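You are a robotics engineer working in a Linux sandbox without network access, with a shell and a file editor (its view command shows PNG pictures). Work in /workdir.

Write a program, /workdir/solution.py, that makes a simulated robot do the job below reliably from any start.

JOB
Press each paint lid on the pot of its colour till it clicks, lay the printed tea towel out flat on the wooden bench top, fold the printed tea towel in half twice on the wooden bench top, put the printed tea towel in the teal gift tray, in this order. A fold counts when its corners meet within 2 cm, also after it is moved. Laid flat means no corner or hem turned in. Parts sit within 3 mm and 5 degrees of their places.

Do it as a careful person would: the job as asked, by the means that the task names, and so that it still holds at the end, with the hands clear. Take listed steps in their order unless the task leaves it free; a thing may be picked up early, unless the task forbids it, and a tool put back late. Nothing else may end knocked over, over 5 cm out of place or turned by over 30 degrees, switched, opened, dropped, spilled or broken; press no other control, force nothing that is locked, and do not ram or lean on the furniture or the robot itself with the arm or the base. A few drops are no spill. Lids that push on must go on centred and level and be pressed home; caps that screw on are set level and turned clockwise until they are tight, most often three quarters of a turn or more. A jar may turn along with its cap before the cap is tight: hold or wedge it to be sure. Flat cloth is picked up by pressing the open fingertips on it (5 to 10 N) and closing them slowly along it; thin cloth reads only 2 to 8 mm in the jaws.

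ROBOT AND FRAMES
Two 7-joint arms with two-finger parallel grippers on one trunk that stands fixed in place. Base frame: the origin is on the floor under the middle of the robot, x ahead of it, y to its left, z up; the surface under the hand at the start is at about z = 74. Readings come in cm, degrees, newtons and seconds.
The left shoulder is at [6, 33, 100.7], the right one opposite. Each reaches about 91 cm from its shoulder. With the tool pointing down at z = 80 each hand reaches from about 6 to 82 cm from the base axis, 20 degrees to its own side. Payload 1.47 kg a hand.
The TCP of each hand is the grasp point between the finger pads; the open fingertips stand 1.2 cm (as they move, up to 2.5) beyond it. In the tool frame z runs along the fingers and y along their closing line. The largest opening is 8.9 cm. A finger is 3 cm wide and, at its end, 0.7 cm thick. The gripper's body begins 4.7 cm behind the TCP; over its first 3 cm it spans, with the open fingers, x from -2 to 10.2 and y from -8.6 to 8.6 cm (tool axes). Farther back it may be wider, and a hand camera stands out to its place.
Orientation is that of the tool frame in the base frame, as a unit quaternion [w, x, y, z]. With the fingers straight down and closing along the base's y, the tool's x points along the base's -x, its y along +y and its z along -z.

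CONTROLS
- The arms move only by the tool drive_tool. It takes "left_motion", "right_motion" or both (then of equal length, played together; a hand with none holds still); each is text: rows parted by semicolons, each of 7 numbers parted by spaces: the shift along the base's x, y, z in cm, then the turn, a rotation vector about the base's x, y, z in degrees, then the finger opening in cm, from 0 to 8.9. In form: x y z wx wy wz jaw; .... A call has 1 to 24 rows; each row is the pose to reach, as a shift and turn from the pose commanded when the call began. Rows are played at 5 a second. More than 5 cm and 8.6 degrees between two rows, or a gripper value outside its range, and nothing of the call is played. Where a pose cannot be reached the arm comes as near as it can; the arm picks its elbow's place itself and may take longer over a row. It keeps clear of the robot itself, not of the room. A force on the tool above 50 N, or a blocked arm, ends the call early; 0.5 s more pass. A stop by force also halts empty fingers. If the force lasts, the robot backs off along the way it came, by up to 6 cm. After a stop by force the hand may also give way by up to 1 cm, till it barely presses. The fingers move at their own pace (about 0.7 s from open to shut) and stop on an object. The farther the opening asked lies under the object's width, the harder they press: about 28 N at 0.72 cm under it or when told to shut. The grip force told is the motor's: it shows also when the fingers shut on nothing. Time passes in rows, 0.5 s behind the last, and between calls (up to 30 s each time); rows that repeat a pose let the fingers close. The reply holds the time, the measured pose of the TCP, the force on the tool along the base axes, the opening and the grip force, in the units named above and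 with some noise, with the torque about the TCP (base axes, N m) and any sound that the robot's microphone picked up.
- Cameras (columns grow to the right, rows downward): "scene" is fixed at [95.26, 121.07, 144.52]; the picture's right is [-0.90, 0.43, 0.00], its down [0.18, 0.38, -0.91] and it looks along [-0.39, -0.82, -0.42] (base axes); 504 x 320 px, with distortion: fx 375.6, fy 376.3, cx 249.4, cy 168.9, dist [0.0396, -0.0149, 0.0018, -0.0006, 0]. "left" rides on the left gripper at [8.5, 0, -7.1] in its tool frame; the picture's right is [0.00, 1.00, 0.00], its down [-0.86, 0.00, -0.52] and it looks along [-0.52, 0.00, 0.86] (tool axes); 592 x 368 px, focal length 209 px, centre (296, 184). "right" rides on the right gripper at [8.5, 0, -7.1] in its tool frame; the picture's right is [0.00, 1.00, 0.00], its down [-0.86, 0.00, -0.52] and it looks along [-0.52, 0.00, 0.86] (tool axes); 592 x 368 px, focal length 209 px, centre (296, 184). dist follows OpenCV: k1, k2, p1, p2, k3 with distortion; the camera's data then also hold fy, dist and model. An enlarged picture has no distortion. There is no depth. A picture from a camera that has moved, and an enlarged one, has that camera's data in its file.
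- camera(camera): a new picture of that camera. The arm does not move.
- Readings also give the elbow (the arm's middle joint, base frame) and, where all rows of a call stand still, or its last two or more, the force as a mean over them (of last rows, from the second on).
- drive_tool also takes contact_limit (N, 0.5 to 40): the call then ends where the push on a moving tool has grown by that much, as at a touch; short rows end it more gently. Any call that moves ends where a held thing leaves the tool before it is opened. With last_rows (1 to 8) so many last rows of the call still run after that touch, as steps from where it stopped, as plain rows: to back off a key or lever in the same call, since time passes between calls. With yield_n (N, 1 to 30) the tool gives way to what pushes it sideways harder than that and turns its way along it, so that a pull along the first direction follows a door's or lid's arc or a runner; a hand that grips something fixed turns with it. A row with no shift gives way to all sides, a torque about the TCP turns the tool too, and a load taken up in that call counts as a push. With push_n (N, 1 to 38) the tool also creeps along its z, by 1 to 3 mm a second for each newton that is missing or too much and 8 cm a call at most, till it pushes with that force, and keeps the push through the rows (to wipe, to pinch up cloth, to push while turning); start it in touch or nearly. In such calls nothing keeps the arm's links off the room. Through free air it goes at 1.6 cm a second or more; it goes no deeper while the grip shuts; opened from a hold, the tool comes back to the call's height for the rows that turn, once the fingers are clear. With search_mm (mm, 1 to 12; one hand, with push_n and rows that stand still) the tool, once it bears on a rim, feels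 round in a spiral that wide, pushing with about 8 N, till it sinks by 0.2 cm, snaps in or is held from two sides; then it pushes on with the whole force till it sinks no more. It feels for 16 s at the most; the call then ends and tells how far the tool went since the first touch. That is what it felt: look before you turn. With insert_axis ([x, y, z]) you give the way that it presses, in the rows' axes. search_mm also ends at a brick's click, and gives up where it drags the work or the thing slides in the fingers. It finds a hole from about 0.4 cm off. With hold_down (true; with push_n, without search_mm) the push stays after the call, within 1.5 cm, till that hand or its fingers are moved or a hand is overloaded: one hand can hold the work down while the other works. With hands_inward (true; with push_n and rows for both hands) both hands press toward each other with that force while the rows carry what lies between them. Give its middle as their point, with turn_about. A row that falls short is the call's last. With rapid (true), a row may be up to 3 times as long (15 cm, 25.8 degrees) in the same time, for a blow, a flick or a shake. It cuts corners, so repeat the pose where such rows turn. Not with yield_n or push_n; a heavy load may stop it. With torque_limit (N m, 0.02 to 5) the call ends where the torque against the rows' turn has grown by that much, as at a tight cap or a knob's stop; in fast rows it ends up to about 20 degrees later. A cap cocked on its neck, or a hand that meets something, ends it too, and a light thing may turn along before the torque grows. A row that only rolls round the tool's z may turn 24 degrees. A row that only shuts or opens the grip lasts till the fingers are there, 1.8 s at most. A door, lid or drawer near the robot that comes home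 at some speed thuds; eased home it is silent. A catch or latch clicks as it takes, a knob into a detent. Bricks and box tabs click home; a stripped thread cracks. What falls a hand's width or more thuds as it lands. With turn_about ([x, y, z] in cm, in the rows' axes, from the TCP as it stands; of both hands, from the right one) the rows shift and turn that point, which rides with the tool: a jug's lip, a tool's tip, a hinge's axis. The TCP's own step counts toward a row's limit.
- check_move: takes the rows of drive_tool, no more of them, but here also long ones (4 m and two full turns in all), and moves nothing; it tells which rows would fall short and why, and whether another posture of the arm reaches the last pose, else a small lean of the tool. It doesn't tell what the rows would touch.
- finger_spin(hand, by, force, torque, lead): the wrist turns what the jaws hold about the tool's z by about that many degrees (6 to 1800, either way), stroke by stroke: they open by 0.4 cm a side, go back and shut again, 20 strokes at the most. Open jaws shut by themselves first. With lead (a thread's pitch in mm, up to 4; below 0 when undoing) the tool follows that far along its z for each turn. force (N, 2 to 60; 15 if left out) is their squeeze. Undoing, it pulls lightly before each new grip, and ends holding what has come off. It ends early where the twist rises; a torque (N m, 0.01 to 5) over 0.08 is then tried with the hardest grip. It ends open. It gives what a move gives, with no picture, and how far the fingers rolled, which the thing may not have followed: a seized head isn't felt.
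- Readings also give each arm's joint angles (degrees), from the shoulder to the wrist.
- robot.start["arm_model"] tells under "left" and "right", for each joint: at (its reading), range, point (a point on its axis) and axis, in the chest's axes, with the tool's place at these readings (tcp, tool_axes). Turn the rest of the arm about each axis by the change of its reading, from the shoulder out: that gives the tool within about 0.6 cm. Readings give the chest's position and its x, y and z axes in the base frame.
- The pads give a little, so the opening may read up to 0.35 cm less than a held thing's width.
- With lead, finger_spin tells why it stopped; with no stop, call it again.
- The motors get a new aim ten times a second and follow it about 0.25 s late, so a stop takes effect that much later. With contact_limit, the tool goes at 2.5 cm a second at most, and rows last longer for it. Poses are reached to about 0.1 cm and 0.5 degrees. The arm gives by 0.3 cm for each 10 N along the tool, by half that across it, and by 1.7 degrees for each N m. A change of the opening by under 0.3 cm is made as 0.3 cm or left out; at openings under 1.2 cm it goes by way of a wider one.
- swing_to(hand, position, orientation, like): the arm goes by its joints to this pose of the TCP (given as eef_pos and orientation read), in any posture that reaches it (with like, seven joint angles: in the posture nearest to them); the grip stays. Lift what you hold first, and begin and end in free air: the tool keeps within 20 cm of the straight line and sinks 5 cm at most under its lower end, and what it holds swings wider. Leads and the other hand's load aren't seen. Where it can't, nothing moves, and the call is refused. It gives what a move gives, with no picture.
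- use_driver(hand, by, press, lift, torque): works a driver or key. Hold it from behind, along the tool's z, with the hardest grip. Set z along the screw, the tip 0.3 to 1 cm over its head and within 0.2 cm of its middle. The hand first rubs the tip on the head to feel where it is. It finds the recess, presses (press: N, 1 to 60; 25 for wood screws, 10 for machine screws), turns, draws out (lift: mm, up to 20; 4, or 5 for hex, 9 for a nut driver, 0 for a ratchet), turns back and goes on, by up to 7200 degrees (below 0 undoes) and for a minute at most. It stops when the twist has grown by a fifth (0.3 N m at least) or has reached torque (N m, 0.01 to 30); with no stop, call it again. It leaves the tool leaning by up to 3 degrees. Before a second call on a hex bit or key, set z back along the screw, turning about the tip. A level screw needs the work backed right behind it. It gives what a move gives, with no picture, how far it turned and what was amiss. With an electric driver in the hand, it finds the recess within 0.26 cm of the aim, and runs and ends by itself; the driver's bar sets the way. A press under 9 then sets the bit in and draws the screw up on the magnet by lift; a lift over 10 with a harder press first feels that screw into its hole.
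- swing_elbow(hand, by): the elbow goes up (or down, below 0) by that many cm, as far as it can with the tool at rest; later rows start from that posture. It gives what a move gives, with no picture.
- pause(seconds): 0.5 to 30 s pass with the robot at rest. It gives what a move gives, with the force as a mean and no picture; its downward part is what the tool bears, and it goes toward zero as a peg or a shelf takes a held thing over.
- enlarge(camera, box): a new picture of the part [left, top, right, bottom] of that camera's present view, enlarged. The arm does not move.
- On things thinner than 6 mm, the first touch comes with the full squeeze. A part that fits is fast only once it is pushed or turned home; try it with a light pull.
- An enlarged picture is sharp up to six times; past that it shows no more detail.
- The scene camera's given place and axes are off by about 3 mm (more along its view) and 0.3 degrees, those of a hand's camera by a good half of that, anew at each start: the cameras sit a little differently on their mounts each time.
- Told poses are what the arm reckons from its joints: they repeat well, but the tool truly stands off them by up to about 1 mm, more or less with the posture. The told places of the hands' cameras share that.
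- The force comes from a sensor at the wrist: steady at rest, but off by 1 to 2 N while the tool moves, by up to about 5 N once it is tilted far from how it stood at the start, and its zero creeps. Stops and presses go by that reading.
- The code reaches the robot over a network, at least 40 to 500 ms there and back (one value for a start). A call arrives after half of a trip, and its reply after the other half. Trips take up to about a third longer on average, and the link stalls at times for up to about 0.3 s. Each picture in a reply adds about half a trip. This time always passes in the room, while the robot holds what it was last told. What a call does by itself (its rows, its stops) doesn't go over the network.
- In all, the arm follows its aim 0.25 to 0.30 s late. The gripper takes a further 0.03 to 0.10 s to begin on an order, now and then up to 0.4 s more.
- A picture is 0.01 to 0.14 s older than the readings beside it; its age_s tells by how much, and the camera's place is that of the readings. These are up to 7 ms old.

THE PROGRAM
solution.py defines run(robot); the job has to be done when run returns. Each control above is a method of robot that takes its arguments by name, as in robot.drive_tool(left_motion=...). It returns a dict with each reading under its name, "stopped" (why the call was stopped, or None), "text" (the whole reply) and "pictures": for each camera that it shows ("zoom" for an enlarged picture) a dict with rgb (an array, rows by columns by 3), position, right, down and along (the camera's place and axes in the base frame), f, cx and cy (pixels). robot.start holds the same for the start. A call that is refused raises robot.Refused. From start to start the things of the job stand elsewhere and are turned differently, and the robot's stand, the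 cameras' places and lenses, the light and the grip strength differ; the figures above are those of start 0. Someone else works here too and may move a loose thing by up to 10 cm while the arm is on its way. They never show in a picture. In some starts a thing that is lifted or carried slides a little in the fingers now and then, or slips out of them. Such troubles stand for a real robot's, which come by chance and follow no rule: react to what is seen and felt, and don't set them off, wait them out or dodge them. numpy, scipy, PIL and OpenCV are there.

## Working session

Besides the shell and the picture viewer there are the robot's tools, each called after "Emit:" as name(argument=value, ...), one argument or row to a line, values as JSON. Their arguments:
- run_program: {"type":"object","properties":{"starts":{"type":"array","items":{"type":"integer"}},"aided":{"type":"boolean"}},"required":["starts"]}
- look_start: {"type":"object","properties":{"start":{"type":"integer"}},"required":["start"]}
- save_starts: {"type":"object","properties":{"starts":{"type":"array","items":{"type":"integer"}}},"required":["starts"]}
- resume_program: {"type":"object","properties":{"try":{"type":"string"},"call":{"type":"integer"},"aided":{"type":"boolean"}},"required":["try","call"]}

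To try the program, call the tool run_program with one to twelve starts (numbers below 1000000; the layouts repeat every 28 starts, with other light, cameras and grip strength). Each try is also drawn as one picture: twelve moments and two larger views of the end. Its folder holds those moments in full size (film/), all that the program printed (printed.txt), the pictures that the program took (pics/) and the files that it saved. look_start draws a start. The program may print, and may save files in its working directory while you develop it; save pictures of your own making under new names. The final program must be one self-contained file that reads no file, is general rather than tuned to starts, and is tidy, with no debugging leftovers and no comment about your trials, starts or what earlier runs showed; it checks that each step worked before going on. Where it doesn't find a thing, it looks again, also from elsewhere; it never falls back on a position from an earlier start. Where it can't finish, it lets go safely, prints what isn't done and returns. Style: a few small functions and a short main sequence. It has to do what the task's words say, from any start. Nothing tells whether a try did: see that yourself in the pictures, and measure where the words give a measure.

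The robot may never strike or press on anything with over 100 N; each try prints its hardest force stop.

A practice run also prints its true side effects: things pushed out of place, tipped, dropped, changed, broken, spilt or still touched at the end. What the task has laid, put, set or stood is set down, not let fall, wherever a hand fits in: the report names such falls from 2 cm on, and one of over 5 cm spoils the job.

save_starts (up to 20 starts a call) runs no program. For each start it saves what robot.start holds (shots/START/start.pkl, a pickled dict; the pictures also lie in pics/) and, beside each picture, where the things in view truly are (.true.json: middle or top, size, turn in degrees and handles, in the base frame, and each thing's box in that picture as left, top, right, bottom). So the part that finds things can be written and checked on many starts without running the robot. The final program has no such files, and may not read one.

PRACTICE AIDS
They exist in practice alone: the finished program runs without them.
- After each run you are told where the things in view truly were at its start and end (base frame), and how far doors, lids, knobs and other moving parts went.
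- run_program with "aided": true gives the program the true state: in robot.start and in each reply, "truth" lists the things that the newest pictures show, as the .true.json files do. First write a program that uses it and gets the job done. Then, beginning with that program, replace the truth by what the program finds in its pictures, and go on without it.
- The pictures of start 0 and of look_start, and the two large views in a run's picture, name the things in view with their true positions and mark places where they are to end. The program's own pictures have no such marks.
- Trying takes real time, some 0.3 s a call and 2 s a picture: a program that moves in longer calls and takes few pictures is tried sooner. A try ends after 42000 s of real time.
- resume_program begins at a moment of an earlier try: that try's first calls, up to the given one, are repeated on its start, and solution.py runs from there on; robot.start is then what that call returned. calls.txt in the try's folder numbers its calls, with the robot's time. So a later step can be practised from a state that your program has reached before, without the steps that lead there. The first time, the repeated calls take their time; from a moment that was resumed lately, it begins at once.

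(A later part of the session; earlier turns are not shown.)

```bash
cd /workdir && ls && wc -l src/*.py && cat src/cloth.py
```

```text
pics
runs
shots
solution.py
src
src_012
src_013
src_019
src_021
src_022
src_025
src_027
src_028
src_029
start0
tmp
tools
   179 src/base.py
   526 src/cloth.py
   129 src/clothsee.py
    61 src/dev.py
    31 src/devcloth.py
    88 src/dry.py
    17 src/e1.py
    57 src/e10.py
   115 src/e11.py
   114 src/e12.py
   119 src/e13.py
   152 src/e14.py
   121 src/e15.py
    10 src/e16.py
    19 src/e17.py
    35 src/e18.py
     9 src/e19.py
    18 src/e2.py
   132 src/e3.py
   167 src/e4.py
   107 src/e5.py
    22 src/e6.py
    26 src/e7.py
   289 src/e8.py
    40 src/e9.py
    58 src/geom.py
   163 src/lids.py
    92 src/lidsee.py
  2896 total


X, Y = np.eye(2)
FACING = {"left": 270.0, "right": 90.0}
CROSSWISE = {"left": 180.0, "right": 90.0}
BITES, GAP, HEM, INSET, LAYER = (3.0, 3.4, 3.8), 1.2, 2.1, 1.5, 0.13
LET_FALL = (1.3, 0, 0), (2, 0, 0), (2.7, 0, 0.1), (3.4, 0, 0.3), (3.4, 0, 0.8), (3.4, 0, 2), (3.4, 0, 3.2)
PAT_DOWN = (1.3, 0, 0), (2.3, 0, 0.5), (3.4, 0, 0.9), (3.4, 0, 0.9), (2.4, 1, 0.8), (1.4, 2, 0.2), (1.4, 2, 0), (1.4, 2, 1), (1.4, 2, 5.5)
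Bite = collections.namedtuple("Bite", "xy out yaw")
Edge = collections.namedtuple("Edge", "way side layers left right")
Grip = collections.namedtuple("Grip", "yaw inset depth skew scoops", defaults=(3.0, 0, False))
LOOSE_EDGES = [Edge(way, -1, 1, Grip(270, inset), Grip(yaw, 2.5)) for way, yaw in ((90, 90), (22, 270)) for inset in (2.5, 4.5)]
SINGLE_EDGE = Edge(90, -1, 1, Grip(270, INSET), Grip(90, INSET))
DOUBLE_EDGE = Edge(0, -1, 2, Grip(270, 0, 1.4, 45, True), Grip(270, 2.8, 3.2))
FOURFOLD_EDGE = Edge(180, -1, 4, Grip(90, 1.0, 4.0, 30), Grip(90, 0, 1.5, 45, True))


def right_of(v):
    return vec(v[1], -v[0])


def way_of(ends):
    """The way from an edge's right end, which is given last, to its left one."""
    return unit(ends[0] - ends[1])


def raised(p, by):
    return p + vec(0, 0, by, 0, 0, 0)


def level_reach(hand, p, limit=63.8):
    """The pose, leaning as far as it takes to reach it, but so that both fingertips stay on one level."""
    way = toward(p[3]) * np.sign(toward(p[3]) @ (p[:2] - SHOULDER[hand][:2]))
    p = p.copy()
    for _ in range(15):
        if stretch(hand, p) > limit and way @ unit(p[:2] - SHOULDER[hand][:2]) > 0.3:
            p += vec(0, 0, 0.04, 0, *(2 * way))
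    return reachable(hand, p, limit + 0.4)


def levelled(poses, limit=63.8):
    """The poses within reach; a right hand that stands before the left one leans along with it, so that the wrists keep apart."""
    leaning = {h: level_reach(h, p, limit) for h, p in poses.items()}
    if len(poses) == 2 and poses["left"][0] > poses["right"][0] + 8:
        leaning["right"] = level_reach("right", poses["right"] + leaning["left"] - poses["left"], limit)
    return leaning


def abreast(middle, height, span, yaws=FACING, across=Y):
    """Poses for both hands; across points from the right one to the left one."""
    return {h: reachable(h, pose(middle + SIDE[h] * across * span / 2, TOP + height, yaws[h] + heading(across) - 90)) for h in HANDS}


def over(hand, xy, height, yaw=180.0):
    return {hand: reachable(hand, pose(xy, TOP + height, yaw))}


def apart(bot):
    return norm(bot.pose("left")[:3] - bot.pose("right")[:3])


def carry(bot, *stations, **options):
    """Takes the hands through the stations and makes sure that they got there."""
    stopped = bot.follow({h: [s[h] for s in stations] for h in stations[0]}, **options)["stopped"]
    if stopped or bot.misses(stations[-1]):
        raise Setback(stopped or "a hand fell short")


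class Bench:
    """The bench's near edge, the tray, and the middle of the free lane to the right of it."""

    def __init__(self, bot):
        self.bot = bot
        for xy in ((48, 25), (40, 40), (55, 30), (45, 15)):
            self.post = over("left", xy, 42)
            carry(bot, self.post, jaw=OPEN)
            pic = bot.look("left")
            if self.find_tray(pic):
                break
        else:
            raise Setback("the tray is not to be seen")
        self.lane = np.clip(0, self.tray[1] - 45, self.tray[1] - 39)
        scene = Scene(pic, TOP, ((10, self.lane - 5), (60, self.lane + 22)))
        self.edge = np.median(scene.xy[np.argmax(ndi.binary_opening(scene.wood, iterations=3) | scene.cloth, 0), 0, 0])
        self.area = vec(self.edge, self.lane - 27), vec(self.edge + 76, self.tray[1] + 24)

    def find_tray(self, *pics):
        """The tray is what shows teal both on the level of its rim and on that of its foot."""
        levels = [(Scene(pic, TOP), Scene(pic, TOP + TRAY_HEIGHT)) for pic in pics]
        teal = ndi.binary_opening(np.any([foot.teal & rim.teal for foot, rim in levels], 0), iterations=2)
        if not teal.any():
            return False
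        middle, size, angle = cv2.minAreaRect(np.float32(levels[0][0].xy[largest(ndi.binary_dilation(teal, iterations=20), teal) & teal]))
        log("TRAYSEEN", vec(*middle), vec(*size), angle, TRUTH.get("towel tray", {}).get("top"), TRUTH.get("towel tray", {}).get("yaw"))
        if abs(np.sort(size) - TRAY_SIZE).max() > 2.5:
            return False
        self.tray, self.tray_way = vec(*middle), toward(nearest_turn(angle + 90 * (size[1] > size[0]), 90, 180))
        return True

    def free(self, xy, margin):
        """Whether these places keep that far from the bench's edge and the tray's walls."""
        beyond_wall = (abs((xy - self.tray) @ np.array([right_of(self.tray_way), self.tray_way]).T) - TRAY_SIZE / 2).max(-1)
        return (abs(beyond_wall) > margin) & (xy > self.area[0] + margin - (2.5, 0)).all(-1)

    def has_room(self, bite, opening):
        middle, half = bite.xy + bite.out * opening / 2, toward(bite.yaw + 90) * (opening / 2 + 0.3)
        return self.free(np.linspace(middle - half, middle + half), 1.9).all()

    def see(self, hand, around=None, radius=9, height=0.2):
        if around is None:
            return Scene(self.bot.look(hand), TOP + height, self.area)
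        return Scene(self.bot.look(hand), TOP + height, (np.maximum(around - radius, self.area[0]), around + radius), 0.1 if radius < 15 else 0.2)

    def overview(self):
        carry(self.bot, self.post | over("right", (self.edge + 27, self.lane - 6.5), 38, 90), jaw=OPEN)
        self.bot.relax("right")
        self.find_tray(self.bot.look("left"))
        return self.see("right")

    def close_view(self, xy):
        carry(self.bot, self.post | over("right", xy, 22), jaw=OPEN)
        self.find_tray(self.bot.look("left"))
        scene = self.see("right", height=0.5)
        log("FOLDED", vec(*cv2.minAreaRect(np.float32(scene.points()))[1]), scene.area(), TW())
        return scene

    def ends_below(self, guesses, side, height, radius=9):
        """Each hand's close view of its end of an edge."""
        return np.array([self.see(h, guesses[i], radius, height).ends(way_of(guesses), side)[i] for i, h in enumerate(HANDS)])


def above(bites, height):
    return levelled({h: pose(bite.xy, TOP + height, bite.yaw) for h, bite in bites.items()})


def stroke(bot, bites, jaws, thickness, base, force, heights=(8, 3.5, 1.5)):
    """One fingertip holds the cloth down at the bite, while the other one, farther out and that much lower, goes through these openings."""
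    def touching(bite, jaw):
        height = base + thickness * (1 - min(jaw, 3) / 6)
        return pose(bite.xy + bite.out * jaw / 2, TOP + 0.05 + height, bite.yaw, -bite.out * np.degrees(thickness / max(jaw, 3)))

    def at(h, jaw):
        return advance(touching(bites[h], jaw) + levelled(hardest)[h] - hardest[h], TIP - tip_length(jaw))

    hardest = {h: max((raised(touching(bite, jaw), 2) for jaw in jaws), key=lambda p: stretch(h, p)) for h, bite in bites.items()}
    carry(bot, *({h: reachable(h, raised(at(h, jaws[0]), z), 64.2) for h in bites} for z in heights), jaw=jaws[0])
    zero = {h: bot.force(h)[2] for h in bites}
    carry(bot, {h: at(h, jaws[0]) for h in bites}, step=0.4)
    for _ in range(4):
        press = {h: bot.force(h)[2] - zero[h] for h in bites}
        give = {h: vec(0, 0, np.clip((press[h] - force) / 33, -force / 30, 0.6)) for h in bites}
        if min(press.values()) > 0.6 * force - 2.7:
            break
        bot.play({h: [[*give[h], 0, 0, 0, jaws[0]]] for h in bites})
    log("PRESS", *press.values())
    if max(press.values()) > 35:
        raise Setback("the fingers stand on something")
    bot.play({h: [[*(tcp(at(h, jaw)) - tcp(at(h, jaws[0])) + give[h]), *(rotation(at(h, jaw)) * rotation(at(h, jaws[0])).inv()).as_rotvec(degrees=True), jaw]
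                  for jaw in jaws] for h in bites})


def pinch(bot, bench, bites, opening, thickness, base=0.0, force=7):
    """Ploughs the cloth up against the inner fingertip and lifts it. Returns whether the fingers hold any."""
    if not all(bench.has_room(bite, opening) for bite in bites.values()):
        raise Setback("no room for the fingers")
    stroke(bot, bites, (*np.arange(opening, 1.3, -0.5), 0), thickness, base, force)
    bot.follow({h: [p] for h, p in above(bites, 2.7 + thickness).items()}, step=1.5)
    return all(0.15 < bot.width(h) < 2.5 for h in bites)


def scoop(bot, hand, bite, tilt=30):
    """Slides the outer finger under a corner that curls up, and closes the inner one on it."""
    def at(jaw, back, height):
        inward, up = toward(tilt) * jaw / 2
        return reachable(hand, advance(pose(bite.xy + bite.out * (back - inward), TOP + height + up, bite.yaw, -bite.out * tilt), TIP - tip_length(jaw)), 64)

    while tilt > 10 and norm(at(5, 2.7, 3)[4:] + bite.out * tilt) > 0:
        tilt -= 2
    low = 0.07 + 0.7 * toward(tilt)[1]
    carry(bot, {hand: at(5, 2.7, 3)}, {hand: at(5, 2.7, 1)}, jaw=5)
    carry(bot, {hand: at(5, 2.7, low)}, {hand: at(5, 0, low)}, step=0.7)
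    zoom(bot, [hand], "under")
    bot.play({hand: [[*(tcp(at(jaw, 0, low + 0.2 - jaw / 25)) - tcp(at(5, 0, low))), 0, 0, 0, jaw] for jaw in (*np.arange(5, 1.3, -0.5), 0.7, 0)]})
    zoom(bot, [hand], "scooped")


def release(bot, outs, steps):
    """Opens outward only, so that the hem between the fingers falls that way; steps give opening, advance and rise."""
    rows = {}
    for h, out in outs.items():
        way, back = rotation(bot.pose(h)).apply([[0, 1, 0], [0, 0, -1]])
        way, back = way * np.sign(way[:2] @ out), back if back[0] < 0 else vec(0, 0, 1)
        rows[h] = [[*(way * jaw / 2 + vec(*out, 0) * ahead + back * max(rise, -way[2] * jaw)), 0, 0, 0, jaw] for jaw, ahead, rise in steps]
    bot.play(rows)


def grip_spots(bench, scene, hand):
    points = scene.xy[ndi.distance_transform_edt(scene.cloth) * scene.cell > 2.6]
    return points[bench.free(points, 5.2) & (abs(norm(points - SHOULDER[hand][:2]) - 49) < 29) & (SIDE[hand] * (points[:, 1] - bench.lane) > -20)]


def take_anywhere(bot, bench, scene, hand, away_from):
    """Pinches the top layer as far from that point as the hand can."""
    spots = grip_spots(bench, scene, hand)
    if not len(spots):
        raise Setback("the towel is out of reach")
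    spot = spots[np.argmax(norm(spots - away_from))]
    yaw = heading(spot - SHOULDER[hand][:2]) + 180
    if stretch(hand, pose(spot, TOP + 3)) < 63.8:
        yaw = nearest_turn(heading(spot - away_from) + 90, 180, 180)
    out = toward(nearest_turn(yaw + 90, heading(spot - scene.points().mean(0)), 180))
    for opening, *touch in ((4.0, 0, 0.3, 7), (6.0, 0.25, 0, 12)):
        if pinch(bot, bench, {hand: Bite(spot - out * opening / 2, out, yaw)}, opening, *touch):
            return
    raise Setback("the fingers did not get the towel")


def take_corner(bot, bench, hand, corner, depth, yaw):
    bite = Bite(corner.xy + corner.short * INSET + corner.long * depth, -corner.long, nearest_turn(heading(corner.short), yaw, 180))
    held = bench.has_room(bite, depth + GAP) and pinch(bot, bench, {hand: bite}, depth + GAP, LAYER)
    zoom(bot, [hand], "corner")
    return held


def drop_end(bot, hand):
    carry(bot, over(hand, bot.pose(hand), 2.5, bot.pose(hand)[3]), step=3)
    bot.play({hand: [[0, 0, rise, 0, 0, 0, 3.5] for rise in (0, 3, 7)]})


def fetch(bot, bench):
    """The left hand brings the towel into the lane. Returns the right hand's view of it and where it was let go."""
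    for offset in (8, -12, 24):
        carry(bot, over("left", bench.tray + (15, offset), 30, 270) | over("right", (bench.edge + 22, bench.lane - 32), 30, 90))
        scene = bench.see("left", height=2)
        if len(grip_spots(bench, scene, "left")):
            break
    take_anywhere(bot, bench, scene, "left", scene.points().mean(0) + (10, 10))
    end = vec(bench.edge + 50, bench.lane + 22)
    carry(bot, over("left", bot.pose("left")[:2] - (4, 4), 36), over("left", (bench.edge + 5, bench.lane + 2), 46))
    carry(bot, over("left", end, 8), step=3.5)
    drop_end(bot, "left")
    carry(bot, bench.post | over("right", (bench.edge + 20, bench.lane + 3), 23, 90), jaw=OPEN)
    bot.relax("right")
    scene = bench.see("right")
    log("FETCHED", TW())
    return scene, end


def trail(bot, bench, scene, away_from):
    """The right hand drags the towel up over the bench's edge, so that a corner comes last. Returns how far it went."""
    start, end = vec(bench.edge - 5, min(bench.lane + 10, 0)), vec(bench.edge + 57, bench.lane - 13)
    take_anywhere(bot, bench, scene, "right", away_from)
    carry(bot, over("right", bot.pose("right"), 15), over("right", (bench.edge + 13, bench.lane), 50), over("right", start, 58))
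    carry(bot, over("right", start, 44), over("right", (start + end) / 2, 20), over("right", end, 8), over("right", end - (17, 9), 17), step=4.2)
    bot.relax("right")
    return start, end


def take_tip(bot, bench, start, end):
    """The left hand takes the trailing corner, if that is far enough from the right one."""
    for depth in BITES:
        carry(bot, over("left", start + (17, 0), 23, 270), jaw=OPEN)
        scene = bench.see("left", start + (17, -7), 22)
        if scene.area() < 10:
            return False
        tip = scene.farthest(start - end)
        inward = unit(scene.points()[norm(scene.points() - tip) < 8].mean(0) - tip)
        seen = [c for c in scene.corners() if norm(c.xy - tip) < 4]
        log("TIP", depth, norm(tip - end), [(np.round(c.xy, 1).tolist(), round(c.flaw, 2)) for c in scene.corners(1)], bot.width("right"), DIST(bot.pose("right")), DIST(vec(*tip, TOP)))
        if norm(tip - end) < 42:
            return False
        if take_corner(bot, bench, "left", seen[0] if seen else Corner(tip - right_of(inward) * INSET, inward, right_of(inward), 1), depth, 240):
            return True
    return False


def take_diagonal(bot, bench, scene):
    scene, end = (scene, scene.points().mean(0)) if len(grip_spots(bench, scene, "right")) else fetch(bot, bench)
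    for _ in range(4):
        start, end = trail(bot, bench, scene, end)
        if take_tip(bot, bench, start, end):
            return
        carry(bot, bench.post | over("right", end - (10, 0), 6), jaw={"left": OPEN})
        drop_end(bot, "right")
        scene = bench.overview()
    raise Setback("no two opposite corners found")


def take_ear(bot, bench):
    """Laid down by its diagonal the towel shows its other corners; the right hand changes to the one next to the left hand."""
    span, y, near = apart(bot), bench.lane - 3, max(bench.edge + 6, 29)
    carry(bot, abreast(vec(near + 22, y), 33, span, CROSSWISE))
    carry(bot, *(abreast(vec(near + x, y), z, span, CROSSWISE) for x, z in ((33, 32), (6, 7), (0, 4.5))), step=4)
    bot.play({"right": [[0, 0, rise, 0, 0, 0, 3.5] for rise in (0, 3, 7)]})
    hold = bot.pose("left")[:2]
    for depth in BITES:
        carry(bot, over("right", hold + (24, -19), 24, 90), jaw=OPEN)
        scene = bench.see("right", hold + (28, -12), 22)
        points = scene.points()
        ear = points[np.argmax(points @ toward(25) - 3 * (norm(points - hold) - SHORT).clip(0))]
        short = unit(hold - ear)
        log("EARS", ear, norm(hold - ear), [(np.round(c.xy, 1).tolist(), round(c.flaw, 2), round(heading(c.short) - heading(short))) for c in scene.corners(1)], DIST(bot.pose("left")), DIST(vec(*ear, TOP)))
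        if norm(ear - hold) < 21:
            break
        seen = [c for c in scene.corners() if norm(c.xy - ear) < 6 and c.short @ short > 0.6]
        if take_corner(bot, bench, "right", seen[0] if seen else Corner(ear, -right_of(short), short, 1), depth, 160):
            return
    raise Setback("the fingers did not get the corner")


def pull_taut(bot, bench, yaws, limit):
    """Returns the span at which the held edge is taut, and how it twists the left hand."""
    middle, span = vec(bench.edge + 14, bench.lane + 2), np.clip(apart(bot), 23, 26)
    carry(bot, abreast(middle, 27, span, yaws))
    slack, twist = bot.force("left")[1], bot.state["left_ft_torque"][2]
    while span < limit and slack - bot.force("left")[1] < 4:
        span += 2.5 if span < 27 else 1.2
        carry(bot, abreast(middle, 27, span, yaws))
    log("NOTE U%.1f/%.1f/%.2f" % (span, slack - bot.force("left")[1], bot.state["left_ft_torque"][2] - twist))
    return min(span, limit, SHORT - 2 * INSET), bot.state["left_ft_torque"][2] - twist


class Hold:
    """The way both hands hold an edge of the towel, and where they have to be for any other place of it."""

    def __init__(self, edge, ends, deeper=0.0):
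        self.edge, self.ends, self.deeper = edge, ends, deeper
        self.length = norm(ends[0] - ends[1])
        self.bites = self.bites_for(ends.mean(0), way_of(ends), edge.side)

    def bites_for(self, middle, across, side):
        """Side is 1 or -1 for an edge that lies facing to the right or left of its way, and 0 for one that the towel hangs from."""
        bites, turn = {}, nearest_turn(heading(across), self.edge.way) - 90
        for h, grip in zip(HANDS, self.edge[-2:]):
            out = toward(grip.skew) @ (side * right_of(across), SIDE[h] * across)
            xy = middle + SIDE[h] * across * (self.length / 2 - grip.inset) - out * (grip.depth + self.deeper)
            bites[h] = Bite(xy, out, grip.yaw + turn + side * SIDE[h] * grip.skew)
        return bites

    def poses(self, middle, across, side, height):
        return {h: reachable(h, pose(bite.xy, TOP + height, bite.yaw), 63.2) for h, bite in self.bites_for(middle, across, side).items()}

    def lifted(self, back, height, flat=1):
        across = way_of(self.ends)
        return self.poses(self.ends.mean(0) - self.edge.side * right_of(across) * back, across, self.edge.side * flat, height)

    def possible(self, bench):
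        return (way_of(self.ends) @ toward(self.edge.way) > 0.85 and 16.5 < norm(self.bites["left"].xy - self.bites["right"].xy) < SHORT
                and all(bench.has_room(bite, BITES[0] + GAP) and 22.5 < norm(bite.xy - SHOULDER[h][:2]) < 77 for h, bite in self.bites.items()))


def close_on(bot, bench, hold):
    """Returns whether all layers came up with the fingers."""
    thickness, force = {1: (LAYER, 7), 2: (0.22, 12), 4: (0.45, 10)}[hold.edge.layers]
    ploughing = {h: grip.depth + hold.deeper for h, grip in zip(HANDS, hold.edge[-2:]) if not grip.scoops}
    for h in set(HANDS) - set(ploughing):
        scoop(bot, h, hold.bites[h])
    stroke(bot, {h: hold.bites[h] for h in ploughing}, (*np.arange(max(ploughing.values()) + GAP, 1.3, -0.5), 0), thickness, 0, force)
    if hold.edge.layers == 1:
        carry(bot, above(hold.bites, 2.8), step=1.5)
        return min(map(bot.width, HANDS)) > 0.15
    carry(bot, hold.lifted(0, 2.5), hold.lifted(7, 6.5, 0.3), step=2)
    spots = hold.ends - hold.edge.side * right_of(way_of(hold.ends)) * 1.5
    left = [bench.see(h, spots[i], 12).cover(np.linspace(spots[i], spots.mean(0))) for i, h in enumerate(HANDS)]
    log("BEHIND", np.array(left))
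    return min(map(bot.width, HANDS)) > 0.15 and max(left) < 0.25


def take_edge(bot, bench, scene, edge):
    """Lifts all layers of the edge by its two ends."""
    hold = Hold(edge, scene.ends(scene.axis(toward(edge.way)), edge.side))
    for deeper in (0, 0.4, 0.8):
        carry(bot, above(hold.bites, 10), jaw=OPEN)
        hold = Hold(edge, bench.ends_below(hold.ends, edge.side, 0.4 if edge.layers == 1 else 1.1), deeper)
        log("ENDS", edge.layers, deeper, *hold.ends, TW())
        if not hold.possible(bench):
            raise Setback("the edge is out of shape")
        held = close_on(bot, bench, hold)
        zoom(bot, HANDS, "edge")
        log("HELD", held, *[bot.width(h) for h in HANDS], *[bot.pose(h)[:3] for h in HANDS], TW())
        if held:
            return hold
        carry(bot, hold.lifted(-0.3, 2), hold.lifted(-0.5, 0.3 + 0.1 * edge.layers), step=1.5)
        release(bot, {h: bite.out for h, bite in hold.bites.items()}, LET_FALL)
    raise Setback("the fingers did not get the whole edge")


def set_down(bot, goal, out):
    carry(bot, *({h: p + vec(*(-back * out), rise, 0, 0, 0) for h, p in goal.items()} for back, rise in ((2, 3), (0, 1.2), (0, 0.4), (0, 0))), step=2.5)


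def comb_out(bot, bench, yaws, span):
    """Hangs the towel in front of the bench, draws it up over the edge and lays it down at full length."""
    length, tail = LONG - HEM, vec(max(bench.edge + 4, 27), bench.lane)
    too_far = norm(tail + (LONG, span / 2) - SHOULDER["left"][:2]) - 80
    tail[1] += np.clip(too_far, 0, 2)
    way = toward(np.clip(1.5 * (too_far - 4), 0, 4.5))
    grip = span, yaws, -right_of(way)
    front, end = tail - way * (tail[0] - bench.edge + 5), tail + way * length
    carry(bot, abreast(front + (15, 2), 30, span - 1, {h: (bot.pose(h)[3] + yaws[h]) / 2 for h in HANDS}), abreast(front, LONG + 2, *grip))
    carry(bot, *(abreast(xy, z, *grip) for xy, z in ((front, LONG - 10), (front + 31 * way, 7), (end - 6 * way, 4))), step=3.8)
    set_down(bot, {h: p - vec(*(2.7 * way), 0, 0, 0, 0) for h, p in abreast(end + 2.7 * way, 0.85, *grip).items()}, way)
    release(bot, dict.fromkeys(HANDS, way), PAT_DOWN)
    log("COMBED", tail, TW())


def loose_edge(bench, scene):
    """A short edge that the hands can take, with an end that the print shows to be a corner."""
    for edge in LOOSE_EDGES if scene.area() > 0.62 * LONG * SHORT else ():
        across = scene.axis(toward(edge.way))
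        ends = scene.ends(across)
        known = any(norm(c.xy - end) < 3 and abs(c.short @ across) > 0.8 for c in scene.corners(0.6) for end in ends)
        if known and Hold(edge, ends).possible(bench):
            return edge


def flatten(bot, bench):
    passes = 0
    for turn in range(10):
        scene = bench.overview()
        edge = passes < 3 and loose_edge(bench, scene)
        log("VIEW_flat", turn, scene.lies_flat(), edge and edge.way, scene.cloth.sum() * 0.04 / 1680, TW(), [(np.round(c.xy, 1).tolist(), round(c.flaw, 2)) for c in scene.corners(1)])
        if passes and scene.lies_flat() and Hold(SINGLE_EDGE, scene.ends(scene.axis(Y))).possible(bench):
            return scene
        LATE(bot)
        passes = passes + 1 if edge else 0
        if edge:
            take_edge(bot, bench, scene, edge)
            yaws = {"left": edge.left.yaw, "right": edge.right.yaw}
            comb_out(bot, bench, yaws, pull_taut(bot, bench, yaws, SHORT - edge.left.inset - edge.right.inset)[0])
        else:
            take_diagonal(bot, bench, scene)
            take_ear(bot, bench)
            span, twist = pull_taut(bot, bench, CROSSWISE, SHORT - 2)
            comb_out(bot, bench, FACING | {"left": 90 if twist < 0 and span > 25 else 270}, span)
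    raise Setback("the towel does not lie flat")


def lay_edge(bot, hold, middle, across, side, height, steps):
    bites = hold.bites_for(middle, across, side)
    set_down(bot, hold.poses(middle, across, side, height), side * right_of(across))
    zoom(bot, HANDS, "down")
    log("DOWN", *[bot.pose(h)[:3] for h in HANDS], TW())
    release(bot, {h: bite.out for h, bite in bites.items()}, steps)
    zoom(bot, HANDS, "loose")
    log("LOOSE", TW())
    if hold.edge.layers > 1:
        stroke(bot, {h: b._replace(xy=b.xy - 2.8 * b.out) for h, b in bites.items()}, np.arange(1.3, 6, 0.5), -0.12, height - 0.35, 7, (4, 1.5))
    carry(bot, hold.poses(middle, across, side, 5), hold.poses(middle, across, side, 10))
    bot.look("left"); bot.look("right")
    log("LAID", TW())


def turn_over(bot, bench, scene, edge, limit, arc, level):
    """Lifts the edge toward the opposite one, which is first drawn in to that limit. Returns the hold and the ends of the lower half."""
    ends = scene.ends(scene.axis(toward(edge.way)), -edge.side)
    across, out = way_of(ends), right_of(toward(edge.way))
    hold = take_edge(bot, bench, scene, edge)
    ends = ends - out * max(0, ends.mean(0) @ out - limit)
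    carry(bot, *(hold.poses(ends.mean(0) - right_of(across) * back, across, side, height) for back, height, side in arc), step=2.8)
    ends = bench.ends_below(ends, 1, level, 7.5)
    log("TAILS", *ends, norm(ends[0] - ends[1]) - hold.length, TW())
    if abs(norm(ends[0] - ends[1]) - hold.length) > 3:
        raise Setback("the lower half is out of shape")
    return hold, ends


def fold_along(bot, bench, scene):
    """Turns the near half over onto the far one."""
    hold, ends = turn_over(bot, bench, scene, SINGLE_EDGE, max(bench.edge + 28, 55), ((29, 26, 0), (22, 20.5, 0), (14, 13, 0)), 0.4)
    across = way_of(ends)
    middle = ends.mean(0) + right_of(across) * V["short1"] + across * V["aside"]
    carry(bot, hold.poses(middle - right_of(across) * 6, across, 1, 7), step=2.8)
    lay_edge(bot, hold, middle, across, 1, 0.95, PAT_DOWN)
    return bench.close_view(middle - X * LONG / 4)


def fold_across(bot, bench, scene):
    """Turns the left half over onto the right one."""
    arc = (25, 13, 0), (16, 12, 0), (10, 9, 0.4), (6, 7, 0.7)
    hold, ends = turn_over(bot, bench, scene, V["double"], max(15, 35 - bench.tray[1]), arc, 1.1)
    across = way_of(ends)
    middle = ends[0] - across * hold.length / 2 + right_of(across) * V["short2"]
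    lay_edge(bot, hold, middle, across, 1, 0.88, LET_FALL)
    return bench.close_view(middle + Y * SHORT / 4)


def put_in_tray(bot, bench, scene):
    """Lifts the folded towel by its open side, so that the corners are held together, and lays it in with its fold first."""
    hold, across = take_edge(bot, bench, scene, V["fourfold"]), bench.tray_way
    start, angle, ahead = hold.ends.mean(0) + 9 * Y, heading(way_of(hold.ends)) % 360, right_of(across)
    carry(bot, *(hold.poses(start + (bench.tray + 9 * ahead - start) * k, toward(angle + (90 - angle) * k), 0, 20 + 2 * k) for k in np.linspace(0, 1, 6)), step=3.5)
    bot.look("scene"); bot.look("left"); bot.look("right"); log("HUNG", TW())
    carry(bot, *(hold.poses(bench.tray + ahead * x, across, side, height) for x, height, side in ((9, 15.5, 0), (7, 12.5, 0), (0, 8, -0.4))), step=2)
    lay_edge(bot, hold, bench.tray - 8.3 * ahead, across, -1, 1.3, LET_FALL)


def let_go(bot, bench):
    """Lays down in the lane whatever the hands still hold, and lifts them clear."""
    def lift(hands):
        bot.follow({h: [reachable(h, raised(bot.pose(h), max(0, TOP + 14 - bot.pose(h)[2])) + vec(0, SIDE[h] * aside, 0, 0, 0, 0)) for aside in (0, 10)] for h in hands})

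    for h in HANDS:
        bot.relax(h)
    holding = [h for h in HANDS if bot.jaw[h] == 0 and bot.width(h) > 0.08]
    if holding and max(bot.pose(h)[2] for h in holding) > TOP + 8:
        middle = np.mean([bot.pose(h)[:2] for h in HANDS], 0)
        spread = {h: (bot.pose(h)[:2] - middle) * min(1, 45 / apart(bot)) for h in HANDS}
        bot.follow({h: [reachable(h, pose(vec(bench.edge + ahead, bench.lane + 3) + spread[h], TOP + height, bot.pose(h)[3]))
                        for ahead, height in ((16, 42), (36, 25), (36, 5))] for h in HANDS})
    bot.fingers(HANDS, 4)
    lift(HANDS)


V.update(double=DOUBLE_EDGE, fourfold=FOURFOLD_EDGE)


def pack_towel(bot, bench, scene=None):
    scene = scene or flatten(bot, bench)
    finish(bot, bench, fold_along(bot, bench, scene))


def finish(bot, bench, scene):
    put_in_tray(bot, bench, fold_across(bot, bench, scene))
    carry(bot, over("left", bench.tray + (0, 2), 22, 270) | over("right", (bench.edge + 20, bench.lane - 5), 24), jaw=OPEN)
    bot.look("left"); log("END", TW())
```

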